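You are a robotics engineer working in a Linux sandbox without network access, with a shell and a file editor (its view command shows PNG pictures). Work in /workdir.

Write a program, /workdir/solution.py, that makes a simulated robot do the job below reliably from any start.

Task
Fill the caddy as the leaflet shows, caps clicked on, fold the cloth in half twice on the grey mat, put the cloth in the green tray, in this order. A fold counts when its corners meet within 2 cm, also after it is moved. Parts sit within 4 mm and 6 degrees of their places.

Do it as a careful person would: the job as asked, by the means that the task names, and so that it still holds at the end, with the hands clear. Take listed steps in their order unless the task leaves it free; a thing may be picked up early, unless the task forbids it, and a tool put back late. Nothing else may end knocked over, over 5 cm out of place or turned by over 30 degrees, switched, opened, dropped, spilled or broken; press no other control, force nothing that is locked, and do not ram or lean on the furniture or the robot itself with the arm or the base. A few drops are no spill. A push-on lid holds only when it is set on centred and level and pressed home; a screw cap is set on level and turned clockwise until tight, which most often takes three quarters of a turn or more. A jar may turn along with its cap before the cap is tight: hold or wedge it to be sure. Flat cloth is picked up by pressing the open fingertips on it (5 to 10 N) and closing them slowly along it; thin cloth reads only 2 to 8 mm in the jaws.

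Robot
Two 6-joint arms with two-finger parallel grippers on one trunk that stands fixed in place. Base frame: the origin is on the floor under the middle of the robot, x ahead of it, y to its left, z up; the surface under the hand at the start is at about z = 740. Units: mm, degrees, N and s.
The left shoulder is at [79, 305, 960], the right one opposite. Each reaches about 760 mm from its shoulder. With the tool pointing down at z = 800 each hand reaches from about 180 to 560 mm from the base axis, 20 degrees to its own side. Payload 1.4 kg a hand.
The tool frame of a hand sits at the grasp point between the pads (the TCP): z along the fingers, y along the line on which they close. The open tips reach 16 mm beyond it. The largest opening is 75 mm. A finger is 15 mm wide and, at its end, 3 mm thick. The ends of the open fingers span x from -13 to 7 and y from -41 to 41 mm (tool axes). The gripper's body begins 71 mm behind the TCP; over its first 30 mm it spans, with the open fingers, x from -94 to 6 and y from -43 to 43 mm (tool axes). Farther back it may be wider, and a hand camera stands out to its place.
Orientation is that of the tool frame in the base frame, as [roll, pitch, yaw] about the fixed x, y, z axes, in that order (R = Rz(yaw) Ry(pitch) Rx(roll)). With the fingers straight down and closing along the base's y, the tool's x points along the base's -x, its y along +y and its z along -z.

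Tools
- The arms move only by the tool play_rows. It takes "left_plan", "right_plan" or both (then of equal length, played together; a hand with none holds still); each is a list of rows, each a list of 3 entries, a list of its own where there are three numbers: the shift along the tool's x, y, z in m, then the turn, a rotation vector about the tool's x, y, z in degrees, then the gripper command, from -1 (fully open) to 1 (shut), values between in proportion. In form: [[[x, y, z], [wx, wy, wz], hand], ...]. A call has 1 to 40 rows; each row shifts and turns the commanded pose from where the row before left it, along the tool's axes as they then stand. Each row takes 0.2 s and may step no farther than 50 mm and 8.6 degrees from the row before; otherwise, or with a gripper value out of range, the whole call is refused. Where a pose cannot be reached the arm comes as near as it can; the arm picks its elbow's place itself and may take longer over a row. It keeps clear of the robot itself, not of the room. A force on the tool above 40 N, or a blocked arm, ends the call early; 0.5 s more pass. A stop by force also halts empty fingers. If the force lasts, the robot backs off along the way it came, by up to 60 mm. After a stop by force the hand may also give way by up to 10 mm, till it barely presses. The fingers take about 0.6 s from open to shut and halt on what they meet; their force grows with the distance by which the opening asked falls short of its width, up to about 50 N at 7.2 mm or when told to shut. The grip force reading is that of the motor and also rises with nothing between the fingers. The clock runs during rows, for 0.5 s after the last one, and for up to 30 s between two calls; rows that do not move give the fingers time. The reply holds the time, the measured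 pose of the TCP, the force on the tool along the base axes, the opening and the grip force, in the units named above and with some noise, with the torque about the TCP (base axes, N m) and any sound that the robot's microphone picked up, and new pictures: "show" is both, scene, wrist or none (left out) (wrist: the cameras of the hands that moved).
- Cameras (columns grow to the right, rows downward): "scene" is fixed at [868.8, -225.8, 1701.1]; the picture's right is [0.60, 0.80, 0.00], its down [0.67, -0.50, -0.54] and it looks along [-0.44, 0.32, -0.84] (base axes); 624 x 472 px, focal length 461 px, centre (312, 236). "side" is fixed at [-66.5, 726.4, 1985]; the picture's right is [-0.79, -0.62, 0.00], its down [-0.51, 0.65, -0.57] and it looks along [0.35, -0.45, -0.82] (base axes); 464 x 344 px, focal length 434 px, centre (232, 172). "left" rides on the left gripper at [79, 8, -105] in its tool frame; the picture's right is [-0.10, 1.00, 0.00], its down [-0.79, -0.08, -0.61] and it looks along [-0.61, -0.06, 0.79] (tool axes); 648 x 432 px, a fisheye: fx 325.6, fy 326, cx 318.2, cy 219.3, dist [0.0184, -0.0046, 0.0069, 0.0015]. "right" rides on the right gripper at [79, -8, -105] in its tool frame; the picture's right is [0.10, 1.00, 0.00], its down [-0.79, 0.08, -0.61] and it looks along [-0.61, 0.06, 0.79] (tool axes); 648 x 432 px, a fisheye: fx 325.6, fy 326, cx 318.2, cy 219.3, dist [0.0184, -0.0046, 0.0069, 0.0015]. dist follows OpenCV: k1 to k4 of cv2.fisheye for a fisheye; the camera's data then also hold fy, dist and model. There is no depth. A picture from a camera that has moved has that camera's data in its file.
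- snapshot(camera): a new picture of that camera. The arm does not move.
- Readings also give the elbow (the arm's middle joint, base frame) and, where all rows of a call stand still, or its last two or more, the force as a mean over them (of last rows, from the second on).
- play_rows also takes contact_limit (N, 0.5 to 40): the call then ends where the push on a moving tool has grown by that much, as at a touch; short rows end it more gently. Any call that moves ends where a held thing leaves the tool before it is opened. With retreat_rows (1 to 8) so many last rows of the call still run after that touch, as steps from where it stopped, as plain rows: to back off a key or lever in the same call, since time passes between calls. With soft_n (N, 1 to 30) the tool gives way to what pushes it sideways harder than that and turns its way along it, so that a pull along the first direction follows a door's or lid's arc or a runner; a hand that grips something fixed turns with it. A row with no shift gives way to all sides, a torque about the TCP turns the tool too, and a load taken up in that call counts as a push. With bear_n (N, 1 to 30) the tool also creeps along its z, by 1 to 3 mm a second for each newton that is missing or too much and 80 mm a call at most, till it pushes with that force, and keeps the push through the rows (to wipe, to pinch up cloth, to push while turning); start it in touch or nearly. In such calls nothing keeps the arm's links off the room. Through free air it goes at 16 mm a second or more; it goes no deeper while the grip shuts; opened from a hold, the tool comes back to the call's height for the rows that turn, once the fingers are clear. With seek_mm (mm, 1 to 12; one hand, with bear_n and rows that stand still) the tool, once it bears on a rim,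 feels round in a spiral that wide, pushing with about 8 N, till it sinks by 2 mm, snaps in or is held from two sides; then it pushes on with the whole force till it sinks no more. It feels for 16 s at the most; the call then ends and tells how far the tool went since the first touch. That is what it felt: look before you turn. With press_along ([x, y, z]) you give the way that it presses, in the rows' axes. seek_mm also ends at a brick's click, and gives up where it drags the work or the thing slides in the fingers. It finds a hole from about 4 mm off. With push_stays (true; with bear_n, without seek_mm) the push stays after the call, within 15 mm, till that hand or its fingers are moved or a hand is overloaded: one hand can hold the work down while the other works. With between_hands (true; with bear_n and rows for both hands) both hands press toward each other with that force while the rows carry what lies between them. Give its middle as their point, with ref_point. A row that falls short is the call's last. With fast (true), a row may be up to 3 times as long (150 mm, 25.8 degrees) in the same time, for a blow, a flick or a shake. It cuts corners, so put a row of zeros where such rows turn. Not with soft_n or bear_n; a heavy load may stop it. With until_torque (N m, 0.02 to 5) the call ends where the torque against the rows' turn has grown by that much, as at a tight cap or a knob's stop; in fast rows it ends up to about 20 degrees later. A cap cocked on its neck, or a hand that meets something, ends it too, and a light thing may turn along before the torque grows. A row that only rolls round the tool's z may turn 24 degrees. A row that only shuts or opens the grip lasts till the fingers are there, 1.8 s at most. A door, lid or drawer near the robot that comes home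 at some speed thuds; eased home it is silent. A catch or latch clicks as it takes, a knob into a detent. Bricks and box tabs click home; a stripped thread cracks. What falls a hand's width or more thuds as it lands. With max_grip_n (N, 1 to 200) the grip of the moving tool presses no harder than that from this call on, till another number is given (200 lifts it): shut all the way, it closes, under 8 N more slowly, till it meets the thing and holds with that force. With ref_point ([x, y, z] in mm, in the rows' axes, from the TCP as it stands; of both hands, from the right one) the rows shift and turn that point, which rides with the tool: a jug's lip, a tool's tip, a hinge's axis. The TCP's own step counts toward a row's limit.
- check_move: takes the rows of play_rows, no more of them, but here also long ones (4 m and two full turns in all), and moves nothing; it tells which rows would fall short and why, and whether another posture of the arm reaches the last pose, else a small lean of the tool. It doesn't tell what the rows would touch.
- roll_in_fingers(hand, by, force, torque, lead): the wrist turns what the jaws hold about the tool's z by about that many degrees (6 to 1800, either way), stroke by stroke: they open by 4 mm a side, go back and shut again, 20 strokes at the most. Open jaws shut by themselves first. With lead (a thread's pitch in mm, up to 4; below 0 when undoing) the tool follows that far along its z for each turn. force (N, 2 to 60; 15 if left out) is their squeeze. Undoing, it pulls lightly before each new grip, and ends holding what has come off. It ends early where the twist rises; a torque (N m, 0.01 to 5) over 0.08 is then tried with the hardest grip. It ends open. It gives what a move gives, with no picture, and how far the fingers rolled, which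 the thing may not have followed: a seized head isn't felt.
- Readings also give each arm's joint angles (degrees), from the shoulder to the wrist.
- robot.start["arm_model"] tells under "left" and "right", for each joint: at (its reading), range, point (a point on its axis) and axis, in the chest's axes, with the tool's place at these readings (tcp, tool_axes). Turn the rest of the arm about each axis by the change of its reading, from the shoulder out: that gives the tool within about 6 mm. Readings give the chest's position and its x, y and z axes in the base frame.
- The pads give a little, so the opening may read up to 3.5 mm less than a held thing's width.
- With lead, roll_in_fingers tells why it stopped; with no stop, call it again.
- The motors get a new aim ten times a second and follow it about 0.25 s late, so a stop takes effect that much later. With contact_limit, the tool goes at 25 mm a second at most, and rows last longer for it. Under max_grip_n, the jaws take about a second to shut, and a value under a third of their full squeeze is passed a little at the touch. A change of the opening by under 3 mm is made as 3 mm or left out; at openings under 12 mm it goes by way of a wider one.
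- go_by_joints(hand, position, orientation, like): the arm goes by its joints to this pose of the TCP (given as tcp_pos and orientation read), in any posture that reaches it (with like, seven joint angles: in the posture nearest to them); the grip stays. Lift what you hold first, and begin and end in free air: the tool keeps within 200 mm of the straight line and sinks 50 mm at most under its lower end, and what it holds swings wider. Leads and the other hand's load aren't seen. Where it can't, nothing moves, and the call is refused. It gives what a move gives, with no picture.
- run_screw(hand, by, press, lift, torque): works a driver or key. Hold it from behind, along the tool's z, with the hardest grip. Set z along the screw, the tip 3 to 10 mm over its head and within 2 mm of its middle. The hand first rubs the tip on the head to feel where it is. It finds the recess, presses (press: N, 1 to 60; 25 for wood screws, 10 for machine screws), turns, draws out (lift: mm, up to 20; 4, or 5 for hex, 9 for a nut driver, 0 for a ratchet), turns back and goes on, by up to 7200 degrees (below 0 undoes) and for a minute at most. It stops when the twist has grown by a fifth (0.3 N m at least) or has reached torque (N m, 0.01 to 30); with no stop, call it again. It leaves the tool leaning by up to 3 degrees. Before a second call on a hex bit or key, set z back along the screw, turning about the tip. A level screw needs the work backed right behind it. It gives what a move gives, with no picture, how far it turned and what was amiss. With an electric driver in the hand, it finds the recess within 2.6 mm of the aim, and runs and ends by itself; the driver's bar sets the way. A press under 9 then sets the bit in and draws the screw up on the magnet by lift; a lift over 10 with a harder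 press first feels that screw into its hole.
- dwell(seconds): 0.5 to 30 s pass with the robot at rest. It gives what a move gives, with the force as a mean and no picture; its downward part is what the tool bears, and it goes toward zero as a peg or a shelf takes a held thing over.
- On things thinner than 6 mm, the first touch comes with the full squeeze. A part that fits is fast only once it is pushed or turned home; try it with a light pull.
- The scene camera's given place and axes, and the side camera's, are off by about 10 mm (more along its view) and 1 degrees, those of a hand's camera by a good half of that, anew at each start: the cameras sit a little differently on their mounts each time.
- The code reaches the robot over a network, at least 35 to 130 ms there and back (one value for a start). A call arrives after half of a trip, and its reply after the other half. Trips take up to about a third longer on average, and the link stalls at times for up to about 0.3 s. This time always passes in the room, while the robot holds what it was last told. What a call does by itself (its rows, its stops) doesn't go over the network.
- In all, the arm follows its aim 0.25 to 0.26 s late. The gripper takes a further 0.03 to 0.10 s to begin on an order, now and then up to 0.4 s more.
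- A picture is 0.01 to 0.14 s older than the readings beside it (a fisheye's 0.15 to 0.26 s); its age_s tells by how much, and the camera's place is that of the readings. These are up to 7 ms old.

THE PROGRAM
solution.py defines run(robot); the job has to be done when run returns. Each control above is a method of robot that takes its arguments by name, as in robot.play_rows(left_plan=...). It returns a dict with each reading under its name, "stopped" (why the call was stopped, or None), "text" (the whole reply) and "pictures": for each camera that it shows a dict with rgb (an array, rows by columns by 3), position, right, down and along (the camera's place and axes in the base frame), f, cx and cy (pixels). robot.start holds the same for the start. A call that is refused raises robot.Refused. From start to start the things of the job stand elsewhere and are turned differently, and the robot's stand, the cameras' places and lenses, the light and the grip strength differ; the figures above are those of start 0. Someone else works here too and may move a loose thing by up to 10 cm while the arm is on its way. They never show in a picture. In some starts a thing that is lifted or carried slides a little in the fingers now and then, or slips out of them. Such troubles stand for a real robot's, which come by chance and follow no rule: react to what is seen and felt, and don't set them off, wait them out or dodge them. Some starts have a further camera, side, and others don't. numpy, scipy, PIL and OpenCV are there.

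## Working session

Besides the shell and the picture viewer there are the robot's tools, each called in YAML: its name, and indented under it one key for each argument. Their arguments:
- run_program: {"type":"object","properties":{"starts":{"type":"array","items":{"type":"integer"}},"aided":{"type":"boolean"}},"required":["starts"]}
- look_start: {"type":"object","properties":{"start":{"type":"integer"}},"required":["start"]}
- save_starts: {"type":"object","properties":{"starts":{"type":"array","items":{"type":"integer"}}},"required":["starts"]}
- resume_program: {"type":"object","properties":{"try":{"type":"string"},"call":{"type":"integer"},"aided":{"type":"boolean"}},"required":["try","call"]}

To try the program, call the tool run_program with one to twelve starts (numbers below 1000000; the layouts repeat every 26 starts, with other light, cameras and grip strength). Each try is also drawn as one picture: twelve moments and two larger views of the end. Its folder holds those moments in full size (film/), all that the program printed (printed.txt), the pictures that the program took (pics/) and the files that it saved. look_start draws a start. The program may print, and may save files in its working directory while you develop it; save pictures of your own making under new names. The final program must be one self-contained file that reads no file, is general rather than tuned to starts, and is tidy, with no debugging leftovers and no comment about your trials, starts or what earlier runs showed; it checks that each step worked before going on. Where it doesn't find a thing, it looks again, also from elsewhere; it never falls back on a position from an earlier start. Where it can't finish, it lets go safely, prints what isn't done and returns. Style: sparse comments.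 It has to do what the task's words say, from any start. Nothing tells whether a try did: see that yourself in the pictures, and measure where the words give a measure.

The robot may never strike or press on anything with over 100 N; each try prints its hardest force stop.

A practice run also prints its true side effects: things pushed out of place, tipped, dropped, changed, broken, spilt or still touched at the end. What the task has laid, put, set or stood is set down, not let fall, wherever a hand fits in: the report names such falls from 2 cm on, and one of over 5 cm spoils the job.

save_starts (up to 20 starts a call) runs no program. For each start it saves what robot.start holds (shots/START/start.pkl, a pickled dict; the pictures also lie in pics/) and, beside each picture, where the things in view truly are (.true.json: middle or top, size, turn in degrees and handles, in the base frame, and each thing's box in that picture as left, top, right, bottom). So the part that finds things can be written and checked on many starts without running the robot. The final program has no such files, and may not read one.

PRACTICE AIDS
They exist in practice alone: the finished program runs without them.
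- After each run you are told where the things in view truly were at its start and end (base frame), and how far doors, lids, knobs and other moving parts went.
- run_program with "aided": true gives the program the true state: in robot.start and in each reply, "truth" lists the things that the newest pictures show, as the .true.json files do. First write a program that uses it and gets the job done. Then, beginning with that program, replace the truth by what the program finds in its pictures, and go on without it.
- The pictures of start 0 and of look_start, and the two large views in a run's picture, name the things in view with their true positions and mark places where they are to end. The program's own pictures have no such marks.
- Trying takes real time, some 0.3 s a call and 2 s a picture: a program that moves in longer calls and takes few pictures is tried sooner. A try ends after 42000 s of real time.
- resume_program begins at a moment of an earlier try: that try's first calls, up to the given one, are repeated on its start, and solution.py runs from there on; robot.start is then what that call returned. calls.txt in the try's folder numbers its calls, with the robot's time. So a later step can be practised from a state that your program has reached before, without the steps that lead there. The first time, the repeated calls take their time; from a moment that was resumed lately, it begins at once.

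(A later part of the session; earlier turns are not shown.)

```bash
cd /workdir && sed -i "s/else K('ys', .1))/else .1)/" src/f_things.py && python3 build.py dbg cdbg full && python3 t125.py
```

```text
2 55 22.5 6 30 [0.93 0.29 0.14 0.08 0.21] [0.82 0.14]
2 55 22.5 5 30 [ 0.95  0.31  0.13 -0.03  0.21] [0.86 0.14]
2 55 22.5 7 30 [0.92 0.26 0.14 0.14 0.21] [0.82 0.14]
2 55 22.5 8 30 [0.91 0.21 0.13 0.22 0.21] [0.81 0.14]
3 55 22.5 6 30 [0.93 0.16 0.13 0.84 0.21] [0.82 0.14]
3 55 22.5 5 30 [0.95 0.18 0.12 0.74 0.21] [0.85 0.14]
3 55 22.5 7 30 [0.92 0.12 0.13 0.9  0.21] [0.8  0.14]
3 55 22.5 8 30 [0.91 0.08 0.14 0.95 0.21] [0.8  0.14]
4 55 22.5 6 30 [0.94 0.02 0.13 1.63 0.21] [0.8  0.14]
4 55 22.5 5 30 [0.95 0.05 0.13 1.55 0.21] [0.85 0.14]
4 55 22.5 7 30 [ 0.92 -0.01  0.14  1.71  0.21] [0.81 0.14]
4 55 22.5 8 30 [ 0.92 -0.05  0.14  1.79  0.21] [0.79 0.14]
```

```bash
cd /workdir && cat > tmp/e.py <<'EOF'
from ed import *
sub('src/f_things.py',"good = strength > (.025 if shape.contrast == 'dullness' else .1)",'good = strength > .025')
sub('src/d_view.py','1 - 1.5 * (np.minimum','1 - .9 * (np.minimum')
EOF
PYTHONPATH=. python3 tmp/e.py; python3 build.py dbg cdbg full; sed -i 's/for r in (2,3,4)/for r in (2.5,3)/; s/\[(55,22.5,6,30),.*\]:/[(55,22.5,3,30),(55,22.5,4,30),(55,22.5,5,30),(54.5,22.5,5,30),(55,22.2,5,30)]:/' t125.py; python3 t125.py
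```

```text
2.5 55 22.5 3 30 [0.98 0.31 0.11 0.18 0.12] [0.84 0.08]
2.5 55 22.5 4 30 [0.97 0.27 0.11 0.24 0.12] [0.85 0.08]
2.5 55 22.5 5 30 [0.95 0.23 0.12 0.28 0.12] [0.87 0.08]
2.5 54.5 22.5 5 30 [0.95 0.4  0.12 1.27 0.12] [0.86 0.08]
2.5 55 22.2 5 30 [ 0.97 -0.13  0.11  0.32  0.12] [0.86 0.08]
3 55 22.5 3 30 [0.98 0.25 0.11 0.54 0.12] [0.88 0.08]
3 55 22.5 4 30 [0.98 0.21 0.12 0.6  0.12] [0.88 0.08]
3 55 22.5 5 30 [0.95 0.17 0.11 0.67 0.12] [0.87 0.08]
3 54.5 22.5 5 30 [0.95 0.35 0.13 1.62 0.12] [0.85 0.08]
3 55 22.2 5 30 [ 0.97 -0.19  0.11  0.74  0.12] [0.88 0.08]
```

```bash
cd /workdir && cat > t126.py <<'EOF'
from off import *
D=[d for d in pickle.load(open('tmp/holds.pkl','rb')) if d['held']=='eraser' and d['after']]
B={}
for d in D:
    if not d['first']: continue
    b=B.get(d['run']) or bench(d['run'],'survey');B={d['run']:b};v=replay(d['run'],b,d['n']);s=''
    for z0,r in [(3,3),(4,3),(5,3),(6,3),(4,4),(5,2)]:
        sh=Shape(brick(55,22.35,z0,30,r),ERASER.solids,ERASER.balls,'pallor')
        p,sc=fit(sh,Pose(*d['after']),[v],[5,1,5,3,5,3],(16,8,5,3,2,2),frame=v.tool,about=PAD)
        P=v.tool*p;o=sh.outline(P.inv().carry(v.pose.p[None])[0]);o=o[v.sees(P.carry(o[:,0]))]
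        uv,nm,st=v.edges(placed(o,P),3,'pallor');m=np.sum((v.pixels(P.carry(o[:,0]))-uv)*nm,1)[st>.03]
        s+=' %.2f/%.2f'%(sc,np.std(m))
        if (z0,r)==(4,3): keep=(p*Pose(*d['hold']).inv()*Pose(PAD)).p-PAD,turn_of(p.R@d['hold'][1].T)
    print(d['run'][:3],d['run'][9:],d['n'],s,keep[0].round(1),keep[1].round(1))
EOF
python3 t126.py
```

```text
164 1025 410  1.00/0.31 0.98/0.38 0.89/0.78 0.89/0.36 0.90/0.52 0.89/0.63 [-1.2  0.  -4.5] [-8.8 -0.2  0.3]
164 49 403  0.22/0.71 0.22/1.04 0.22/0.75 0.24/1.01 0.22/0.98 0.23/1.01 [-1.8 -0.6  0.3] [-1.  -1.2 -4.8]
164 49 456  0.82/0.91 0.82/1.05 0.82/1.22 0.82/0.26 0.91/0.62 0.81/0.30 [-0.8  0.3  0.1] [-0.3  0.2 -0.1]
164 51 338  1.00/0.38 0.98/0.34 0.98/0.43 0.86/0.69 1.00/0.45 0.98/0.41 [-1.7 -0.3 -1.2] [ 0.3 -3.3  0.1]
164 59 385  1.00/0.32 1.00/0.42 0.88/0.64 0.80/0.85 1.00/0.39 0.79/0.78 [-1.9  0.8 -2.5] [1.9 0.3 0.2]
164 64 368  1.00/0.31 0.94/0.44 0.85/0.72 0.87/0.96 0.90/0.56 0.91/0.63 [2.  0.6 0.7] [0.  0.4 0.5]
164 66 343  0.98/0.41 0.90/0.55 0.88/0.88 0.88/0.48 0.88/0.68 0.90/0.77 [-6.6  0.6 -2.3] [13.6 -0.8 -1. ]
164 66 540  1.00/0.18 1.00/0.18 1.00/0.18 1.00/0.18 1.00/0.21 1.00/0.21 [-0.4  0.3 -2.4] [-0.2 -0.1 -0.2]
164 68 333  1.00/0.38 1.00/0.38 0.90/0.60 0.82/0.94 0.98/0.44 0.92/0.52 [ 1.2 -0.3 -3.8] [-2.1  0.1  1. ]
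164 68 514  1.00/0.43 0.90/0.57 0.81/0.72 0.81/0.85 0.98/0.33 0.80/0.97 [-1.6 -0.3  1.1] [ 0.1 -1.2 -0.9]
164 69 408  1.00/0.32 0.98/0.24 0.96/0.47 0.76/0.82 1.00/0.30 0.98/0.38 [-0.1  0.7  1.3] [-0.4 -0.6  0.3]
164 71 350  1.00/0.29 0.94/0.53 0.92/0.76 0.88/0.32 0.93/0.51 0.91/0.67 [-1.3  0.6 -0.6] [-0.2  0.1 -0.4]
164 76 337  0.98/0.28 0.98/0.42 0.86/0.61 0.80/0.85 1.00/0.26 0.85/0.69 [-2.7  0.3 -3.8] [-1.4 -0.4  0. ]
165 1025 406  0.96/0.49 0.85/0.70 0.84/1.02 0.80/0.82 0.94/0.44 0.82/0.85 [0.7 0.3 4.6] [ 0.1 -0.8 -0.3]
165 27 453  0.97/0.36 1.00/0.23 0.98/0.41 0.90/0.70 1.00/0.19 0.92/0.61 [-0.3  0.3  0.6] [ 0.   5.4 -0.1]
165 27 535  0.80/0.32 1.00/0.27 0.98/0.54 0.86/0.79 1.00/0.23 0.98/0.47 [ 0.2 -0.4  2.5] [-1.5  5.7  0.6]
165 38 362  0.98/0.55 0.78/0.80 0.83/0.98 0.85/0.71 0.78/0.81 0.83/0.87 [-2.5  0.2 -8.2] [-1.6 -0.2  0.7]
165 44 408  0.78/0.99 1.00/0.27 0.81/0.86 0.60/1.10 1.00/0.50 1.00/0.41 [-3.7 -0.3 -4. ] [-0.1 -4.  -0.3]
165 48 375  1.00/0.41 0.98/0.29 0.96/0.43 0.86/0.66 0.98/0.38 0.96/0.38 [-0.3  0.4 -0.9] [-0.2 -0.7  0.3]
165 49 431  0.88/0.70 0.86/0.80 0.84/0.69 0.84/0.79 0.90/0.65 0.83/0.87 [-0.9  0.4 -0.2] [ 0.5 -1.1 -0.3]
165 51 364  0.89/0.59 0.98/0.28 1.00/0.43 0.88/0.75 1.00/0.26 1.00/0.32 [-1.  -0.  -2.2] [-0.5 -0.6  0.6]
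165 51 401  0.77/0.96 0.81/1.07 0.83/1.09 0.79/0.94 0.80/0.81 0.80/0.42 [-1.3  0.3  0.3] [-2.2 -0.1  0.2]
165 51 501  1.00/0.28 0.96/0.37 0.96/0.55 0.75/0.73 1.00/0.27 0.91/0.61 [-1.3  0.3  1.8] [-0.3 -1.2 -0.4]
165 59 386  1.00/0.37 1.00/0.38 0.98/0.45 0.89/0.64 1.00/0.38 0.98/0.40 [-2.1  0.6 -2.8] [ 0.1  3.  -0.1]
165 66 346  1.00/0.35 0.98/0.46 0.88/0.60 0.86/0.72 0.98/0.36 0.83/0.78 [-1.7  0.2 -0.6] [-0.8 -0.5 -0.6]
165 73 373  1.00/0.32 1.00/0.26 1.00/0.30 1.00/0.30 1.00/0.27 1.00/0.32 [-4.6 -0.2 -0.3] [-1.7 -0.1  0.7]
165 76 350  0.98/0.27 0.98/0.39 0.89/0.60 0.81/0.84 1.00/0.27 0.85/0.67 [1.3 0.1 0.1] [-1.4  0.1 -0.2]
165 77 346  0.88/0.62 1.00/0.23 0.92/0.60 0.80/0.96 1.00/0.25 1.00/0.38 [ 0.1  0.4 -3.1] [-0.9 -1.   0.5]
165 77 379  1.00/0.11 1.00/0.11 1.00/0.11 1.00/0.11 1.00/0.10 1.00/0.15 [-1.2  0.3  0.2] [-0.3  1.   0.4]
```

```bash
cd /workdir && cat > t127.py <<'EOF'
from off import *
D=[d for d in pickle.load(open('tmp/holds.pkl','rb')) if d['held']=='eraser' and d['after']]
B={};S=[];k=0
for d in D:
    k=0 if d['first'] else k+1
    if k>1: continue
    if d['run'] not in B:
        L=load(f"runs/{d['run']}/log.pkl");B={d['run']:bench(d['run'],'survey')};T0={t['name']:t for t in L[0][3]['truth']};R={n:r for n,_,_,r in L}
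    b=B[d['run']];v=replay(d['run'],b,d['n']);t=[t for t in R[d['n']]['truth'] if 'eraser' in t['name']][0]
    true=(v.tool.inv()*to_world(b.mat,T0)).carry(np.array([t['centre']],float))[0]
    v.pallor,v.clear;v.arm=None;del v.colour;v.rgb=None
    S.append((d['run'],d['n'],v,d['hold'],d['after'],true,t.get('tilt'),k))
pickle.dump(S,open('tmp/eh.pkl','wb'))
EOF
python3 t127.py; cat > t128.py <<'EOF'
from off import *
S=pickle.load(open('tmp/eh.pkl','rb'));C=Pose([0,0,15])
for i,(hx,hy,z0,r) in enumerate(eval(sys.argv[1])):
    sh=Shape(brick(hx,hy,z0,30,r),ERASER.solids,ERASER.balls,'pallor');E=[]
    for run,n,v,hold,after,true,tilt,k in S:
        after=Pose(*after);p,sc=fit(sh,Pose(*hold),[v],eval(sys.argv[2]),(24,14,8,5,3,2),frame=v.tool,about=PAD)
        e=lambda p:((p*C).p-true)@p.R;tl=lambda p:np.degrees(np.arccos((v.tool*p).R[2,2]))-tilt
        E.append([sc,*e(p),tl(p),*e(after),tl(after)])
        if i==0 and len(sys.argv)>3 and k==0: print(run[:3],run[9:],n,'%.2f'%sc,e(p).round(1),'%.0f'%tl(p),'old',e(after).round(1),'%.0f'%tl(after))
    E=np.array(E);print((hx,hy,z0,r),'%.3f'%E[:,0].mean(),'med',np.median(E[:,1:],0).round(1),'p80',np.percentile(abs(E[:,1:]),80,0).round(1))
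EOF
python3 t128.py "[(55,22.35,3.3,3),(55,22.4,3,3.5),(55,22.4,3,4),(55,22.4,3,2.5)]" "[5,1,5,5,5,3]" v
```

```text
164 1025 410 0.98 [0.6 0.7 0.9] -0 old [ 1.1  0.2 -3.6] 8
164 49 403 0.77 [-1.2  0.5  1.8] 0 old [ 2.3  8.1 -1.5] -1
164 49 456 0.79 [ 0.7 -0.3  0.2] 1 old [-0.1 -0.3  0. ] 0
164 51 338 1.00 [0.9 0.  0.5] -0 old [ 0.3  0.8 -0.8] 0
164 59 385 1.00 [0.1 1.  0.6] -0 old [-0.3  1.3 -0.8] 0
164 64 368 1.00 [-0.5  0.5  0.7] 0 old [-1.3  1.3 -0.1] -0
164 66 343 0.98 [0.2 0.6 0.2] 0 old [-5.5  0.7 -4.5] 13
164 66 540 1.00 [ 1.5 -0.5  0.3] 0 old [ 1.4 -0.6 -1.1] -0
164 68 333 1.00 [-0.3 -0.3  0. ] 0 old [ 0.7 -0.6 -2.3] -2
164 68 514 0.98 [1.2 0.5 0.1] 0 old [0.2 0.5 0.9] 1
164 69 408 1.00 [0.3 0.1 0.7] -0 old [-0.8  0.1  0.5] -1
164 71 350 1.00 [-0.2  1.2  0.3] 0 old [ 0.2  1.1 -0.2] -0
164 76 337 0.98 [0.3 1.  0.3] -0 old [ 0.6  0.8 -1.7] 0
165 1025 406 0.95 [-1.   0.3  0.2] -0 old [-2.7  0.2  2.6] 0
165 27 453 1.00 [0.9 0.7 1.4] 0 old [2.2 0.8 0.4] -0
165 27 535 0.41 [ 0.5 -0.   3. ] -2 old [-0.8 -0.1  1. ] -0
165 38 362 0.98 [ 0.2 -0.1  0.6] -0 old [ 1.1  0.6 -2. ] -0
165 44 408 0.85 [-0.3 -0.8  1.1] 0 old [-0.2 -1.3 -0.5] -0
165 48 375 1.00 [ 1.3 -0.6  0.3] -0 old [ 0.8 -0.2 -1.2] -0
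165 49 431 0.84 [-0.7  0.5  0.2] 0 old [-0.9  0.5 -0.2] 1
165 51 364 0.98 [0.4 0.2 0.6] -1 old [ 0.2  1.  -1.3] -1
165 51 401 0.79 [0.6 0.9 0.2] -0 old [-0.7  0.7  0.2] -2
165 51 501 0.98 [0.2 0.5 0.7] 0 old [-1.3  0.6  1.8] 1
165 59 386 1.00 [-0.1  1.2  0.4] -1 old [ 0.3  1.2 -1.8] -0
165 66 346 1.00 [0.5 0.6 0.1] 0 old [ 0.2  0.5 -0.2] 1
165 73 373 1.00 [ 0.5 -0.3  1. ] 0 old [ 0.3 -0.1  0.1] 0
165 76 350 1.00 [ 0.8 -0.3  0.9] -0 old [ 1.1 -0.5  0.6] 1
165 77 346 0.98 [1.  0.5 0.8] 0 old [ 1.1  0.5 -1.1] -0
165 77 379 1.00 [0.7 0.8 0.3] 0 old [0.2 0.9 0.3] -0
(55, 22.35, 3.3, 3) 0.926 med [ 0.3  0.5  0.7  0.1  0.3  0.6 -0.2 -0. ] p80 [0.7 0.9 1.1 0.5 1.9 1.1 1.9 1.1]
(55, 22.4, 3, 3.5) 0.932 med [ 0.1  0.5  1.   0.1  0.3  0.6 -0.2 -0. ] p80 [0.6 0.9 1.3 0.5 1.9 1.1 1.9 1.1]
(55, 22.4, 3, 4) 0.917 med [-0.4  0.5  1.3  0.   0.3  0.6 -0.2 -0. ] p80 [0.8 0.9 1.7 0.5 1.9 1.1 1.9 1.1]
(55, 22.4, 3, 2.5) 0.911 med [ 0.8  0.5  0.2  0.   0.3  0.6 -0.2 -0. ] p80 [1.4 0.9 0.8 0.6 1.9 1.1 1.9 1.1]
```

```bash
cd /workdir && cat > tmp/e.py <<'EOF'
from ed import *
sub('src/f_things.py','brick(55, 22.5, 6, 30, 3)','brick(55, 22.4, 3.2, 30, 3)')
sub('src/j_hands.py',"""            hold, score = fit(thing.shape, start, [view], spread, (8, 5, 3, 2), frame=view.tool, about=PAD, alike=self.alike(thing))
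""","""            spread, reaches = (ASKEW, (20, 12, 8, 5, 3, 2)) if thing.shape is ERASER else (spread, (8, 5, 3, 2))
            hold, score = fit(thing.shape, start, [view], spread, reaches, frame=view.tool, about=PAD, alike=self.alike(thing))
""")
sub('src/j_hands.py',"GRIPPED, SLID, TURNED = [1.5, .7, .6, .5, .8, .5], [5, .7, 5, 2, .3, 2], [4, .7, 2, 1, 5, 1]","GRIPPED, SLID, TURNED, ASKEW = [1.5, .7, .6, .5, .8, .5], [5, .7, 5, 2, .3, 2], [4, .7, 2, 1, 5, 1], [5, 1, 5, 5, 5, 3]")
EOF
PYTHONPATH=. python3 tmp/e.py; python3 build.py dbg cdbg full; cat > t129.py <<'EOF'
from off import *
import re
out=[]
for d in sorted(glob.glob('runs/16[45]_start*')):
    run=d[5:];b=bench(run,'survey');R={n:r for n,_,_,r in load(d+'/log.pkl')};S={s[0]:s for s in load(d+'/states.pkl')}
    for f in sorted(glob.glob(d+'/c_*_check.jpg')):
        n=int(f.split('c_')[1].split('_')[0])
        if n not in S or 'eraser' not in S[n][3] or not S[n][3]['eraser'][2]: continue
        v=replay(run,b,n)
        if norm(v.pixels(b.eraser.middle()[None])[0]-v.pixels((v.pose.p+100*v.tool.R@SIGHT)[None])[0])>25: continue
        t=[t for t in R[n]['truth'] if 'eraser' in t['name']]
        if not t: continue
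        b.note=lambda *a:0;b.refit(b.caddy,v,least=.4,hidden_counts=True)
        seats=b.seat(b.eraser).poses()[::6];s=''
        for seat in seats:
            p,sc=fit(ERASER,seat,[v],[3,3,3,5,3,3],(10,6,3,2),b.blockers(b.eraser,v),about=b.eraser.middle())
            s+=' | %.2f t%2.0f z%.1f'%(sc,np.degrees(norm(p.R[:2,2])),(p*Pose([0,0,15])).p[2]-759)
        print(run[:3],run[9:],n,'true t%d z%d'%(t[0].get('tilt'),t[0]['centre'][2]-761),'el %.0f'%np.degrees(np.arcsin(unit(v.pose.p-b.eraser.middle())[2])),s)
EOF
python3 t129.py 2>&1 | grep -v unmoved
```

```text
164 1025 433 true t0 z0 el 48  | 1.00 t 0 z2.1 | 0.98 t 3 z4.8 | 0.75 t17 z5.9
164 1025 462 true t0 z0 el 48  | 0.97 t 0 z3.5 | 1.00 t 5 z4.7 | 0.72 t21 z7.6
164 49 481 true t0 z0 el 51  | 0.97 t 0 z2.8 | 0.97 t 5 z5.0 | 0.76 t21 z6.5
164 49 514 true t0 z0 el 50  | 0.95 t 1 z2.3 | 0.98 t 5 z5.0 | 0.63 t21 z6.4
164 51 371 true t0 z0 el 49  | 1.00 t 1 z1.6 | 0.95 t 4 z5.4 | 0.83 t21 z3.4
164 51 403 true t0 z0 el 48  | 0.98 t 1 z2.4 | 0.95 t 2 z4.2 | 0.64 t20 z6.6
164 59 401 true t0 z0 el 50  | 1.00 t 1 z4.2 | 1.00 t 1 z5.5 | 0.95 t 5 z7.3
164 59 445 true t0 z0 el 49  | 1.00 t 1 z3.4 | 1.00 t 2 z5.2 | 1.00 t 4 z6.9
164 64 384 true t1 z2 el 47  | 0.99 t 1 z5.0 | 0.99 t 1 z5.6 | 0.99 t 1 z5.9
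164 64 386 true t1 z2 el 47  | 0.98 t 1 z4.2 | 0.98 t 2 z5.9 | 0.91 t 6 z8.1
164 64 418 true t1 z2 el 47  | 0.98 t 0 z4.2 | 0.98 t 1 z4.7 | 1.00 t 4 z5.0
164 66 359 true t0 z14 el 48  | 0.55 t 4 z2.9 | 0.54 t10 z8.1 | 0.66 t18 z19.8
164 66 483 true t0 z14 el 50  | 0.53 t 7 z6.6 | 0.94 t 3 z14.9 | 0.52 t22 z18.9
164 66 485 true t0 z14 el 49  | 0.57 t 4 z1.6 | 0.89 t 4 z17.4 | 0.71 t18 z20.1
164 66 487 true t0 z14 el 37  | 0.20 t 1 z-0.8 | 0.93 t 3 z16.4 | 0.83 t22 z13.6
164 66 492 true t0 z14 el 48  | 0.56 t 4 z5.7 | 0.50 t12 z8.1 | 0.75 t22 z14.5
164 66 494 true t0 z14 el 49  | 0.90 t 1 z14.4 | 0.87 t 6 z14.8 | 0.65 t22 z11.8
164 66 496 true t0 z14 el 44  | 0.54 t 4 z-0.6 | 0.79 t 3 z15.7 | 0.69 t21 z13.9
164 66 571 true t19 z7 el 49  | 0.83 t 6 z9.6 | 0.98 t17 z9.4 | 0.98 t19 z9.5
164 66 573 true t19 z7 el 47  | 0.83 t 7 z8.3 | 0.98 t15 z9.2 | 0.96 t19 z10.3
164 66 575 true t19 z7 el 46  | 0.76 t 6 z4.5 | 0.93 t15 z9.7 | 0.92 t19 z10.2
164 68 356 true t20 z7 el 48  | 0.74 t 7 z7.7 | 0.93 t16 z8.3 | 0.98 t21 z11.6
164 68 358 true t20 z7 el 51  | 0.24 t 6 z4.5 | 0.94 t16 z8.9 | 0.94 t19 z9.8
164 68 360 true t20 z7 el 57  | 0.82 t 7 z8.3 | 0.99 t18 z8.5 | 0.95 t20 z8.9
164 68 365 true t20 z7 el 49  | 0.78 t 8 z6.6 | 0.96 t17 z8.9 | 0.98 t20 z9.0
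164 68 367 true t20 z7 el 47  | 0.73 t 9 z6.8 | 1.00 t18 z9.2 | 1.00 t20 z10.6
164 68 369 true t20 z7 el 52  | 0.75 t 4 z4.4 | 0.93 t16 z7.2 | 0.97 t21 z8.5
164 68 489 true t20 z7 el 51  | 0.77 t 5 z8.9 | 0.92 t15 z9.3 | 0.96 t21 z10.5
164 68 491 true t20 z7 el 47  | 0.77 t 5 z7.1 | 0.89 t16 z11.0 | 0.10 t20 z8.9
164 68 493 true t20 z7 el 41  | 0.71 t 3 z6.6 | 1.00 t17 z8.3 | 0.95 t19 z11.8
164 68 498 true t20 z7 el 53  | 0.85 t 8 z10.0 | 0.93 t15 z9.8 | 1.00 t21 z11.0
164 68 500 true t20 z7 el 50  | 0.79 t 1 z7.0 | 0.97 t18 z9.9 | 0.94 t19 z10.1
164 68 502 true t20 z7 el 28  | 0.10 t 5 z3.1 | 0.94 t18 z10.5 | 0.98 t20 z11.4
164 68 541 true t0 z0 el 48  | 0.98 t 1 z3.3 | 0.95 t 5 z5.6 | 0.68 t21 z6.9
164 69 430 true t0 z0 el 49  | 1.00 t 1 z0.9 | 1.00 t 2 z3.1 | 0.78 t20 z3.4
164 69 470 true t0 z0 el 49  | 0.96 t 1 z3.0 | 0.98 t 5 z3.4 | 0.69 t19 z4.1
164 71 372 true t0 z0 el 48  | 1.00 t 1 z1.9 | 0.98 t 2 z4.3 | 0.96 t 3 z6.3
164 71 429 true t0 z0 el 46  | 0.94 t 2 z3.9 | 0.91 t 4 z4.5 | 0.87 t 6 z4.7
164 76 356 true t0 z0 el 46  | 0.95 t 1 z2.2 | 0.98 t 4 z4.8 | 0.66 t21 z6.3
164 76 398 true t0 z0 el 49  | 0.98 t 1 z3.1 | 0.98 t 5 z4.3 | 0.76 t21 z7.1
165 1025 432 true t0 z0 el 47  | 0.98 t 1 z2.7 | 0.93 t 5 z5.0 | 0.72 t21 z6.6
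165 1025 434 true t0 z0 el 48  | 1.00 t 1 z2.4 | 1.00 t 5 z4.3 | 0.74 t17 z4.5
165 1025 436 true t0 z0 el 46  | 1.00 t 1 z1.2 | 0.95 t 2 z3.9 | 0.79 t20 z4.6
165 1025 474 true t0 z0 el 49  | 0.98 t 2 z2.3 | 0.98 t 6 z5.4 | 0.73 t20 z6.9
165 27 574 true t0 z0 el 54  | 0.99 t 1 z2.1 | 0.99 t 1 z2.7 | 0.96 t 1 z3.7
165 27 606 true t0 z0 el 49  | 0.98 t 2 z3.9 | 0.98 t 5 z5.1 | 0.98 t12 z6.1
165 38 377 true t1 z2 el 51  | 0.94 t 2 z4.9 | 0.93 t 1 z5.2 | 0.91 t 1 z6.0
165 38 414 true t1 z2 el 52  | 0.95 t 2 z4.8 | 0.93 t 2 z6.1 | 0.81 t 5 z7.6
165 44 426 true t20 z7 el 46  | 0.93 t20 z9.2 | 0.93 t21 z9.4 | 0.93 t21 z9.7
165 44 428 true t20 z7 el 48  | 0.93 t16 z5.5 | 1.00 t19 z8.8 | 1.00 t21 z11.2
165 44 430 true t20 z7 el 79  | 0.95 t19 z7.6 | 0.97 t16 z8.1 | 0.98 t22 z8.9
165 44 435 true t20 z7 el 46  | 0.93 t21 z9.2 | 0.96 t21 z9.3 | 0.97 t21 z9.6
165 44 437 true t20 z7 el 49  | 1.00 t16 z4.8 | 1.00 t17 z8.1 | 1.00 t19 z11.2
165 44 439 true t20 z7 el 82  | 0.99 t17 z8.1 | 1.00 t20 z8.4 | 1.00 t21 z8.5
165 44 444 true t20 z7 el 50  | 1.00 t19 z7.4 | 1.00 t20 z7.6 | 1.00 t21 z8.3
165 44 483 true t20 z7 el 48  | 0.95 t21 z9.2 | 0.97 t21 z9.3 | 0.97 t21 z9.6
165 44 485 true t20 z7 el 46  | 0.95 t14 z6.2 | 0.94 t17 z8.9 | 0.98 t19 z11.6
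165 48 395 true t0 z0 el 46  | 1.00 t 0 z1.7 | 0.98 t 3 z4.0 | 0.70 t20 z6.3
165 48 431 true t0 z0 el 44  | 0.95 t 0 z2.3 | 0.93 t 3 z4.5 | 0.65 t21 z6.2
165 49 453 true t0 z0 el 48  | 0.98 t 0 z2.5 | 0.98 t 2 z4.6 | 0.76 t20 z6.8
165 49 488 true t0 z0 el 47  | 1.00 t 1 z2.9 | 0.98 t 5 z4.2 | 0.84 t21 z5.8
165 51 384 true t19 z7 el 49  | 0.76 t 6 z4.5 | 0.97 t17 z9.9 | 0.99 t19 z10.3
165 51 386 true t19 z7 el 52  | 0.79 t 8 z7.6 | 0.98 t17 z9.4 | 0.98 t20 z10.2
165 51 388 true t19 z7 el 46  | 0.47 t 5 z4.8 | 0.99 t16 z9.6 | 0.99 t19 z10.6
165 51 554 true t0 z0 el 49  | 1.00 t 1 z2.9 | 0.96 t 4 z4.5 | 0.80 t21 z6.0
165 51 556 true t0 z0 el 53  | 0.97 t 1 z2.4 | 1.00 t 5 z5.8 | 0.79 t21 z8.3
165 51 602 true t0 z0 el 50  | 1.00 t 0 z3.0 | 1.00 t 4 z4.3 | 0.79 t20 z5.9
165 51 604 true t0 z0 el 43  | 1.00 t 1 z2.9 | 0.97 t 1 z4.7 | 0.83 t21 z7.0
165 59 409 true t0 z0 el 49  | 0.99 t 1 z4.3 | 0.97 t 1 z4.8 | 0.94 t 4 z5.8
165 59 437 true t0 z0 el 50  | 1.00 t 1 z4.1 | 1.00 t 2 z5.0 | 0.85 t11 z5.9
165 59 439 true t0 z0 el 49  | 0.96 t 1 z4.4 | 0.99 t 2 z4.9 | 0.96 t 4 z5.6
165 66 421 true t0 z0 el 50  | 1.00 t 1 z2.7 | 0.98 t 5 z5.0 | 0.74 t19 z6.5
165 66 423 true t0 z0 el 49  | 0.98 t 2 z2.7 | 0.98 t 6 z5.4 | 0.77 t19 z6.8
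165 66 459 true t0 z0 el 49  | 1.00 t 0 z1.6 | 1.00 t 6 z5.4 | 0.51 t21 z6.2
165 73 397 true t0 z0 el 47  | 0.97 t 1 z3.2 | 0.97 t 2 z5.2 | 0.79 t 6 z6.8
165 73 438 true t0 z0 el 47  | 0.95 t 1 z2.2 | 0.92 t 2 z3.5 | 0.95 t 5 z4.8
165 76 369 true t0 z0 el 50  | 0.95 t 2 z2.6 | 0.97 t 4 z5.3 | 0.64 t21 z6.6
165 76 398 true t0 z0 el 50  | 0.93 t 1 z2.7 | 0.98 t 5 z5.3 | 0.70 t21 z6.4
165 77 363 true t19 z7 el 45  | 0.72 t 6 z5.0 | 0.96 t16 z9.6 | 0.09 t20 z8.9
165 77 365 true t19 z7 el 48  | 0.80 t 9 z8.1 | 1.00 t17 z9.0 | 0.98 t20 z9.9
165 77 367 true t19 z7 el 48  | 0.73 t 3 z7.3 | 0.98 t18 z9.0 | 0.96 t20 z10.7
165 77 394 true t0 z0 el 48  | 0.98 t 1 z3.1 | 0.90 t 4 z4.2 | 0.71 t19 z6.0
165 77 425 true t0 z0 el 49  | 0.96 t 2 z3.8 | 0.92 t 3 z4.4 | 0.62 t19 z6.3
```

```bash
cd /workdir && cat > tmp/t.py <<'EOF'
from off import *
for d in sorted(glob.glob('runs/165_start*')):
    L=load(d+'/log.pkl');F=np.array([[r['left_ft_force'][2],r['right_ft_force'][2]] for n,_,_,r in L])
    print(d[14:],np.percentile(F[:80],[1,50,99]),np.percentile(F[80:,0],[1,50,90,95,99]))
EOF
PYTHONPATH=. python3 tmp/t.py; ./lg.sh 165_start27 'eraser 0' 70 | sed 's/refit caddy[^;]*;//g; s/moved \[[^]]*\]//g' | cut -c1-2500
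```

```text
eraser 0 421; refit eraser 0.88  err [0.1 0.4 0.3] tilt 0; take left tilt 43 q5 38 q6 -77 cost 38 False; refit eraser 0.97  err [-0.9 2.5 0.4] tilt 0; gripped 45.4 of 44.5 miss [1.3 1.5 1]; slid? 0.41 -> 0.95; hold 0.95 [-0 0 0] [0 0 0] 45.4; put cost 24 left tilt 41 q5 -24 q6 22; lowered [-0.1 0.6 -0.1];eraser 1 440; refit eraser 0.98  err [0.2 -0.1 -1] tilt 0; take left tilt 48 q5 -25 q6 20 cost 18 True; refit eraser 0.79  err [0.8 0.5 -0.2] tilt 0; gripped 44.5 of 44.5 miss [0.6 -0.7 0.5]; put cost 13 left tilt 49 q5 12 q6 -31; hold 0.95 [-2.6 0.5 -0.8] [-0.2 -0.6 -0] 44.5; unmoved? 0.55 / 0.70 [-0.5 -1.8 -0.1];  slid? 0.60 -> 0.73; hold 0.60 [-2.8 0.2 -0.4] [0 -1 0.1] 44.5;  miss [1.6 -1 -2] skew 0.7; slid? 0.24 -> 0.85; hold 0.85 [0 0 -0] [0 0 0] 44.5;  miss [-11.1 -2.3 4] skew 5.6; JUMP 460 board eraser [712 99 783] [698 97 783]; hold 0.83 [1.9 0.2 0.2] [0 -0.2 -0] 44.5; unmoved? 0.60 / 0.66 [0.2 0.9 0.5];  miss [0.8 0 1.1] skew 0.3; dip [1.3 -4.5 9.2] -0.6; JUMP 470 board eraser [701 96 784] [702 103 784]; dip [2.3 3.1 9.1] -0.7; dip [4.5 2.3 9] -0.1; dip [1.2 1.4 9.7] -0.8; dip [10.8 2.6 6.4] 3.0; dip [10.8 2.9 7.9] 2.8; put cost 18 left tilt 54 q5 12 q6 -34; hold 0.83 [1.7 0.1 0.1] [0.1 -0.2 -0] 44.5; unmoved? 0.63 / 0.63 [-0.2 -0.4 0.1];  miss [1.2 -0.7 -2] skew 0.8; dip [1.2 -3.4 8.2] 0.3; dip [2.7 -0.2 8.1] 0.2; dip [4.5 1.1 7.4] 1.1; dip [1.1 0.7 8.4] -0.2; JUMP 487 board eraser [701 103 785] [711 104 784]; dip [11.1 2.9 6.6] 2.1; dip [10.8 3.1 5.7] 3.8; put cost 18 left tilt 54 q5 12 q6 -34; JUMP 491 board eraser [709 106 792] [698 99 791]; hold 0.94 [2 0.2 0.1] [-0 0.7 0.1] 44.5; unmoved? 0.63 / 0.60 [-0.3 -0.3 -0];  miss [1.9 0.3 -1.7] skew 1.3; hold 0.89 [1.8 0.2 0.2] [-0.1 0.7 0.1] 44.5; unmoved? 0.68 / 0.68 [-0.1 0.6 -0.4];  miss [-0.8 0.8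 0.1] skew 1.2; dip [3.7 -5 10.1] -1.2; dip [3.3 0.6 7.9] 1.2; dip [3.7 0.8 7] 2.1; dip [1.3 0.2 7.6] 1.2; JUMP 506 board eraser [701 103 785] [710 103 785]; dip [11 2.3 8.2] 0.1; dip [10 1.1 9.2] -0.6; put cost 18 left tilt 55 q5 13 q6 -34; STUCK the eraser does not go in 509; hold 0.91 [1.9 0.3 0.2] [0.1 0.6 -0.1] 44.5; put cost 23 left tilt 53 q5 -52 q6 79;Traceback (most recent call last):
  File "/workdir/tmp/t.py", line 1, in <module>
    from off import *
  File "/workdir/off.py", line 1, in <module>
    from lib import *
  File "/workdir/lib.py", line 5, in <module>
    import cv2
ModuleNotFoundError: No module named 'cv2'
```

```bash
cd /workdir && cp tmp/t.py t130.py; python3 t130.py
```

```text
Traceback (most recent call last):
  File "/workdir/t130.py", line 3, in <module>
    L=load(d+'/log.pkl');F=np.array([[r['left_ft_force'][2],r['right_ft_force'][2]] for n,_,_,r in L])
                                      ~^^^^^^^^^^^^^^^^^
KeyError: 'left_ft_force'
```

```bash
cd /workdir && cat > t130.py <<'EOF'
from off import *
for d in sorted(glob.glob('runs/165_start*')):
    L=load(d+'/log.pkl');F=np.array([r['left_ft_force'][2] for n,_,_,r in L if 'left_ft_force' in r])
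    print(d[14:],np.percentile(F[:40],[1,50,99]),np.percentile(F[40:],[1,50,90,95,99]))
EOF
python3 t130.py
```

```text
1025 [-2.91 -0.25  2.19] [-4.    0.4   1.9   2.93 10.43]
27 [-4.34  0.45  2.57] [-3.4   0.2   1.6   2.05  8.1 ]
38 [-2.93 -0.05  3.04] [-3.09  0.4   1.6   2.53  9.57]
44 [-2.95  0.1   2.72] [-3.62  0.5   1.7   2.3  10.4 ]
48 [-4.68 -0.2   3.57] [-3.05  0.3   1.6   2.5  10.94]
49 [-3.56 -0.05  2.48] [-2.76  0.4   1.6   2.1   8.51]
51 [-2.68  0.15  2.7 ] [-3.38  0.3   6.66 13.38 26.63]
59 [-3.07  0.15  2.46] [-2.7   0.3   1.8   3.36 11.43]
66 [-2.69  0.25  3.39] [-2.9   0.4   2.5   5.8  11.91]
73 [-3.51  0.    1.38] [-2.94  0.3   1.9   2.79 10.08]
76 [-3.46 -0.35  2.06] [-2.83  0.4   1.7   2.35 12.25]
77 [-4.2   0.05  2.84] [-3.    0.2   1.7   3.3  13.38]
```

```bash
cd /workdir && cat > tmp/e.py <<'EOF'
from ed import *
sub('src/g_motion.py',"""            if free:
                arm.order = arm.order + .4""","""            if free and arm.force[2] < 6:
                arm.order = arm.order + .4""")
sub('src/g_motion.py',"""        if free:
            arm.order = arm.order + .5""","""        if free and arm.force[2] < 6:
            arm.order = arm.order + .5""")
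block('src/j_hands.py',"        leeway = 2.5 if arm.held.shape in (MARKER, BOTTLE) else 10.","    def insert(","""        tipped = arm.held.shape in (MARKER, BOTTLE)
        if tipped:
            self.lower(arm, goal, max(now.p[2] - 4 - goal.p[2], 0), 2.5, -1.5 * side)
        if arm.held.shape is ERASER and k >= len(shifts):
            self.lower(arm, goal, now.p[2] + 1 - goal.p[2], 10, 6 * side)
        for leeway in (2.5 if tipped else 10, 0):
            self.lower(arm, goal, -1, leeway)
            if arm.held.shape is ERASER:
                self.push(arm, 3 * side, arm.hold.p)
                log('   wall', (arm.tool() * arm.hold).p - goal.p)  # dev
            if (arm.tool() * arm.hold).p[2] < goal.p[2] + 8:
                return True
        return False

""")
block('src/k_caddy.py',"    def sits(self, thing, view):","    def place(self, thing):",'''    def sits(self, thing, view):
        """Tells whether a picture shows a thing in its seat; notes its pose if it has stuck at a slant."""
        seats, leaning = self.seat(thing).poses()[::6], thing.shape is ERASER
        seats = seats * flat(0, 0, 0, 180 * (thing.pose.R[:, 0] @ seats.R[0, :, 0] < 0))
        tilt = lambda pose: np.degrees(norm(pose.R[:2, 2]))
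        measure = lambda seat: fit(thing.shape, seat, [view], [3, 3, 3, 3, 3, 3], (10, 6, 3, 2), self.blockers(thing, view), about=thing.middle())
        pose, score = max(map(measure, seats), key=lambda found: found[1] - tilt(found[0]) / 200)
        miss = (pose * Pose(thing.shape.middle)).p - (seats[0] * Pose(thing.shape.middle)).p
        self.note('seated? %s tilt %.1f' % (miss, tilt(pose)), thing, pose, score)  # dev
        if leaning and score > .8:
            thing.pose = pose
        near = norm(miss[:2]) < 6.5 and -6 < miss[2] < 0 if thing.shape is CAP else norm(miss - 3 * leaning * UP) < 4.5
        return score > (.8 if leaning else .45) and tilt(pose) < 4.5 + 3 * leaning and near

    def seated(self, thing):
        views = []
        for _ in range(3):
            views.append(self.gaze(thing.middle(), 190., [thing], UP, unlike=views))
            self.crop(views[-1], thing.middle(), 'check')  # dev
            if not self.refit(self.caddy, views[-1], least=.4, hidden_counts=True):
                self.find(self.caddy)
            elif self.sits(thing, views[-1]):
                return True
        return False

''')
sub('src/i_plan.py',"""            clear[gap(solids[2:], carry_balls(tools * holds.pose[index[0]], shape.balls), 1.) < -2] = -1""",
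"""            room = lambda poses: gap(solids[2:], carry_balls(poses, shape.balls), 1.)
            clear[room(tools * holds.pose[index[0]]) < 2 * min(room(poses).min(), -1)] = -1""")
sub('src/i_plan.py',"""        holds, poses = HOLDS[thing.shape], stack([thing.pose])
        found = [self.options(arm, thing, poses, holds) for arm in self.arms]""","""        holds, poses, spare = HOLDS[thing.shape], stack([thing.pose]), 7 if thing.base else 13
        found = [self.options(arm, thing, poses, holds, spare) for arm in self.arms]""")
sub('src/i_plan.py',"holds, skew=skew) for arm","holds, spare, skew=skew) for arm")
sub('src/i_plan.py',"2 * jams * options.skew","jams * options.skew")
EOF
PYTHONPATH=. python3 tmp/e.py; python3 build.py dbg cdbg full; cat > t131.py <<'EOF'
from off import *
for run,n in [('165_start44',432),('164_start68',360),('164_start66',575),('164_start66',487)]:
    b=bench(run,'survey');L=load(f'runs/{run}/log.pkl');n=max(m for m,_,_,r in L if m<=n and r['pictures']);v=replay(run,b,n);b.note=lambda *a:0
    b.eraser.shape=ERASER
    print(b.sits(b.eraser,v),b.refit(b.eraser,v),np.degrees(norm(b.eraser.pose.R[:2,2])))
    try: st,seat=b.plan(b.eraser,b.seat(b.eraser));print(b.desc(st),b.plan_cost,seat.base,st.opening)
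    except Stuck as e: print(e)
EOF
python3 t131.py; ./lg.sh 165_start38 'FOLD_AGAIN' 60 | cut -c1-2500
```

```text
True True 1.4115831282042668
no hand can bring the eraser to its place
False True 19.061706488560127
FOLD_AGAIN 578 c3 -58,-147, 6| 0, 3, 3| 2, 5, 2| 0, 9, 5| SPREAD 10 xy 9 top 32 42.0 74.4 ;checkpoint 578 fold-again; refit tray 0.98 moved [-1.8 4.5 0.6] err [-0.8 4.3 1.6]; refit tray 0.86 moved [0.3 -0.1 -0.7] err [0.6 2.8 0.9]; tray tilt 13 [-1 2] -17 -> -7 (-8);stack 596 c3 -58,-147, 6| 0, 3, 3| 2, 5, 2| 0, 9, 5| SPREAD 10 xy 9 top 32 74.9 69.8 err 1.7,-0.4 4.9,0.4; pin [25 7] [22 7]; pinch right tilt 27 z -0.6 -1.3 -> -1.5 inner slid -20.0 opening 1.9;gripped 605 c3 -60,-141, 5| -1, 2, 3| 0, 1, 2| -6, 9, 5| SPREAD 12 xy 11 top 33 74.9 1.9 ;lifted 609 c3 -70,-125, 72| -2, 2, 3| -1, 1, 1| -7, 9, 1| SPREAD 11 xy 11 top 81 74.9 1.9 ; blue 1.00 21;stack 616 c3 -57,-148, 6| 1, 0, 1| -2, -1, 1| -4, 8, 5| SPREAD 10 xy 9 top 33 74.9 70.1 err -1.3,0.6 3.5,-11.4; pin [32 17] [35 16]; pinch right tilt 27 z -1.0 -2.1 -> -2.1 inner slid -28.2 opening 4.8;gripped 626 c3 -53,-146, 12| -3, 1, 1| 0, 3, 0| -5, 6, 10| SPREAD 13 xy 8 top 34 74.9 4.6 ;lifted 630 c3 -65,-127, 84| -3, -2, 19| 2, 5, 7| -8, 6, 27| SPREAD 29 xy 10 top 96 74.9 4.3 ; blue 1.00 21;stack 637 c3 -48,-150, 17| 7, 6, 8| 9, 17, 6| 4, 7, 13| SPREAD 20 xy 19 top 37 74.9 69.6 err -4.3,0.6 16.4,-23; pin [32 19]; pin [12 17] [11 13];gripped 646 c3 -57,-147, 17| 0, 3, 6| -3, 6, 1| -4, 9, 6| SPREAD 12 xy 10 top 48 74.9 4.1 ;lifted 650 c3 -72,-126, 85| -1, 5, 4| -3, 6, -1| -4, 11, 2| SPREAD 12 xy 12 top 109 74.9 3.8 ; blue 0.00 21; drape skew -8 tilt 39;down 652 c3 148,-388, 27| -2, 5, 5| -5, 5, 0| -7, 10, 3| SPREAD 12 xy 12 top 54 74.9 3.8 ;freed 654 c3 157,-391, 18| 0, -1, 3| -3, 7, -1| -3, 4, 5| SPREAD 9 xy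 8 top 45 74.9 27.8 ;aslant 660 c3 157,-391, 18| 0, -1, 3| -3, 7, -1| -3, 4, 5| SPREAD 9 xy 8 top 45 74.9 74.6 ; height 31 [11 10 14 16];patted 667 c3 168,-378, 5| 14, 24, -7| 8, 15, -1| 13, 24, -5| SPREAD 29 xy 28 top 43 74.9 0.0 ;aslant 673 c3 168,-378, 5| 14, 24, -7| 8, 15, -1| 13, 24, -5| SPREAD 29 xy 28 top 43 74.9 74.9 ; height 10 [8 7 1 3];above 676 c3 168,-378, 5| 14, 24, -7| 8, 15, -1| 13, 24, -5| SPREAD 29 xy 28 top 43 74.9 74.9 ; c23 [6 5] outmost [5 5] top [-7 26] [-7 27];above 692 c3 165,-387, 5| 19, 23, -1| 4, 10, 7| 17, 24, 1| SPREAD 30 xy 30 top 43 74.9 74.9 ; c23 [5 15] outmost [5 4] top [-13 3] [-4 29];above 706 c3 169,-383, 4| 22, 27, 0| 6, 10, 7| 22, 28, 1| SPREAD 35 xy 35 top 40 74.9 74.4 ; c23 [5 15] outmost [12 14] top [-10 8] [-3 35];above 718 c3 169,-383, 5| 22, 27, 0| 8, 9, 6| 22, 28, 2| SPREAD 35 xy 35 top 40 74.9 74.6 ; c23 [5 15] outmost [13 13] top [-9 7] [-3 35]; refit trayTraceback (most recent call last):
  File "/workdir/t131.py", line 6, in <module>
    try: st,seat=b.plan(b.eraser,b.seat(b.eraser));print(b.desc(st),b.plan_cost,seat.base,st.opening)
                                                         ^^^^^^
AttributeError: 'Job' object has no attribute 'desc'
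```

```bash
cd /workdir && ls runs/165_start38/ | grep "^[vs]_[67]" | tr '\n' ' '; sed -n 93,233p src/l_pinch.py
```

```text
v_609_lifted.jpg v_616_stack.jpg v_630_lifted.jpg v_637_stack.jpg v_650_lifted.jpg v_660_aslant.jpg v_673_aslant.jpg v_676_above.jpg v_692_above.jpg v_706_above.jpg v_718_above.jpg     def posture(self, arm, spot, way, facing, leans=LEANS, pitch=0., width=40., also=(), twists=(0,), apart=True, skip=(), lean=0.):
        """A pose that brings the fingertips to a spot, closing along the way, tilted and twisted as little as reach and room allow.

        The same axes must also serve at the given shifts from the spot."""
        leaned, pitched, twisted = np.array(list(product(leans, range(-39, 64, 3), twists)), float).T
        R = turn(np.outer(twisted, UP)) @ turn(np.outer(-leaned, np.cross(UP, way))) @ aim(bearing(way) + 90 * facing, pitched)
        tools = Pose(spot - R @ TIP + 6.25 * np.abs(R[:, 2, :1]) * UP, R)
        cost = (leaned - lean) ** 2 + .4 * (pitched - pitch) ** 2 + .5 * twisted ** 2 + (twisted / 6.5) ** 4
        joints = [arm.joints(tools.shifted(shift)) for shift in [0 * UP, *also]]
        good = np.nonzero(np.all([arm.slack(q) >= 4 for q in joints], 0))[0]
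        good = good[np.argsort(cost[good])][:800]
        for q in joints * bool(len(good)):
            balls = arm.balls(q[good], width)
            height = np.where(balls[..., 3] > 0, balls[..., 2] - balls[..., 3] - MAT - 15, np.inf).min(-1)
            room = np.minimum(gap(self.obstacles(arm, skip)[1:], balls, 15), height + 5)
            if apart:
                room = np.minimum(room, gap(self.other(arm).solids(), balls, 55) - 40)
            cost[good] += np.where(room > 4, 3 * (15 - room) ** 2, np.inf)
        if np.isinf(cost[good].min(initial=np.inf)):
            raise Stuck('the cloth is out of reach')
        return tools[good[cost[good].argmin()]]

    def carry(self, vias, step=15., width=None, free=True):
        """Takes each arm straight from pose to pose, all in step, while the fingers may open to a width."""
        paths, last = {arm: [] for arm in vias}, {arm: arm.tool() for arm in vias}
        for goals in zip(*([within_reach(arm, tool) for tool in tools] for arm, tools in vias.items())):
            n = int(max(max(norm(goal.p - last[arm].p) / step, norm(turn_of(last[arm].R.T @ goal.R)) / 5) for arm, goal in zip(vias, goals))) + 1
            for arm, goal in zip(vias, goals):
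                path = arm.joints(last[arm].toward(goal, np.arange(n + 1) / n))
                good = np.nonzero(arm.slack(path) > -3)[0]
                if not len(good):
                    raise Stuck('the cloth is out of reach')
                paths[arm] += list(resample(path[good], np.interp(np.arange(1, n + 1), good, np.arange(len(good)))))
                last[arm] = goal
        if width is None:
            self.follow({arm: np.array(path) for arm, path in paths.items()}, free)
        else:
            self.play({arm: arm.orders(path) for arm, path in paths.items()}, [arm.grip] + [jaw(opening) for opening in np.linspace(max(arm.opening, 13), width, len(paths[arm]) - 1)])

    def touch(self, arm, tool, force, point=None):
        """Lowers the fingertips to a pose and presses with them."""
        point = fingertip(tool.R) if point is None else point
        self.carry({arm: [tool.shifted(12 * UP)]}, 20)
        self.settle(arm, tool.p + tool.R @ point + 10 * UP, point, 1.2)
        self.nudge(arm, -11 * UP, point, free=False)
        self.play({arm: np.linspace(arm.order, self.bearing_on(arm, force, point), 4)[1:]})

    def sideways(self, arm, shift):
        """The change of the motor orders that shifts the fingertips a little."""
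        return np.r_[np.linalg.solve(arm.levers(fingertip(arm.tool().R))[:, :3], shift), 0, 0, 0]

    def astride(self, arm, edge, way, facing, depth, layers):
        """The pose and opening with one fingertip outside an edge, clear of the mat's rim, and the other so deep on the cloth."""
        out = min(range(6, 23, 4), key=lambda out: -4 < self.off_mat(edge - out * way) < 10)
        outer, inner, width = self.ground(edge - out * way), self.ground(edge + depth * way) + THICK[layers], depth + out
        spot = level(edge + way * (depth - out) / 2, (outer + inner) / 2)
        tool = self.posture(arm, spot, way, facing, [np.degrees((inner - outer) / width)], width=width, also=[40 * UP, way * width / 2])
        return tool.shifted(level(tool.R[:, 0], 0) * np.clip(25 * tool.R[2, 0], K('side', -9), 4.5)), width

    def rise(self, arm, height=35.):
        goal = self.tip(arm) + height * UP
        for _ in range(3):
            with suppress(Halted):
                return self.nudge(arm, goal - self.tip(arm), TIP, 3)

    def hover(self, arm, tool, width):
        self.grip(arm, width, max_grip_n=200)
        self.travel(arm, arm.joints(tool.shifted(40 * UP)))

    def watch(self, arm, spot, offset=200 * UP):
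        """A picture of a spot from about so far off, past the open fingers."""
        draw = lambda low, high: self.chance.uniform(low, high, 4000)
        R = turn(np.degrees(np.arccos(unit(offset)[2])) * unit(np.cross(UP, offset))) @ aim(draw(-180, 180), draw(-40, 5), draw(-22, 22))
        offsets = -norm(offset) * R @ SIGHT
        q = arm.joints(Pose(spot + offsets - R @ arm.mount.p, R))
        cost, good = norm((q - arm.q) * EFFORT) / 6 + norm(offsets - offset), np.nonzero(arm.slack(q) > 5)[0]
        good = good[np.argsort(cost[good])][:300]
        if len(good):
            balls = arm.balls(q[good], OPEN)
            good = good[(gap(self.obstacles(arm), balls) > 12) & (gap(self.other(arm).solids(), balls, 50) > 40)]
        if not len(good):
            raise Stuck('no camera can be brought over the cloth')
        self.travel(arm, q[good[0]])
        self.grip(arm, OPEN)
        return self.look(arm)

    def drag(self, arm, goal):
        """Slides fingertips that bear on the cloth."""
        for _ in range(3):
            miss = level(goal - self.tip(arm), 0)
            if norm(miss) > 2.5:
                self.play({arm: arm.order + np.outer([.33, .67, 1], self.sideways(arm, miss))})

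    def pat(self, arm, spot, out, force=3.5, shift=0 * UP):
        """Presses the shut fingers on the cloth, and slides its top layer along."""
        tool = self.posture(arm, spot, np.cross(UP, out), -1, [0], 8, 0, [40 * UP, shift], (0, -8, 8, -16, 16))
        self.hover(arm, tool, 0)
        self.touch(arm, tool, -force * UP)
        for goal in np.linspace(self.tip(arm), self.tip(arm) + shift, int(norm(shift) / 20) + 2)[1:]:
            self.drag(arm, goal)
        self.relax(arm)
        self.rise(arm)

    def scoop(self, arm, tool, way, layers):
        """The inner finger holds the cloth down while the outer one sweeps the edge up against it; tells whether that caught it.

        The hand's lean keeps the outer finger on the ground, also up the mat's edge."""
        self.touch(arm, tool, PRESS[layers] @ np.array([way, -UP]))
        self.fingers(arm, way)  # dev
        widths, tool = np.r_[np.linspace(arm.opening, 13, int(arm.opening / 5)), 0, 0, 0], arm.tool()
        pin = self.tip(arm) + way * arm.opening / 2
        drops = [self.ground(pin) + THICK[layers] - self.ground(pin - (width - 6 * (width < widths[0])) * way) for width in widths]
        leans = np.degrees(drops / np.maximum(widths, 16) - drops[0] / widths[0]).clip(max=90 * (layers > 1 or drops[0] > THICK[1] + 1))
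        tools = Pose(pin - np.outer(widths / 2, way), turn(np.outer(leans, np.cross(way, UP))) @ tool.R) * Pose(-TIP)
        changes = arm.joints(tools) - arm.joints(tool)
        if not np.isfinite(changes).all():
            changes = np.outer((widths[0] - widths) / 2, self.sideways(arm, way))
        with suppress(Slipped):
            self.play({arm: arm.order + changes[1:]}, [arm.grip] + [jaw(width) for width in widths[1:-1]])
        self.fingers(arm, way)  # dev
        return self.clinch(arm)

    def straddle(self, arm, tool, force):
        """Both fingers slide over the ground and gather what lies between them; tells whether they hold it."""
        self.touch(arm, tool, -7 * UP)
        self.play({arm: np.linspace(arm.order, self.bearing_on(arm, -force * UP, fingertip(tool.R)), 3)[1:]})
        self.fingers(arm, tool.R[:, 1])  # dev
        widths = np.r_[np.linspace(arm.opening, 13, int(arm.opening / 6))[1:], 0, 0]
        with suppress(Slipped):
            self.play({arm: [arm.order] * len(widths)}, [jaw(width) for width in widths])
        self.fingers(arm, tool.R[:, 1])  # dev
        return self.clinch(arm)

    def clinch(self, arm):
        """Sees that the fingers are shut, and stops pressing down; tells whether they hold cloth."""
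        if arm.opening > 5:
            self.grip(arm, 0)
        arm.grasp = self.tip(arm)
        with suppress(Slipped):
            self.relax(arm)
        return HELD < arm.opening < 9
```

```bash
cd /workdir && ./cv.sh 4 '165_start38/v_6[0-5]*' '165_start38/v_5[5-9]*' '165_start38/v_660*'; ls runs/165_start38/film | tr '\n' ' '
```

```text
00_0s.png 01_33s.png 02_90s.png 03_132s.png 04_285s.png 05_395s.png 06_610s.png 07_831s.png 08_1018s.png 09_1132s.png 10_1398s.png 11_1552s.png 
```

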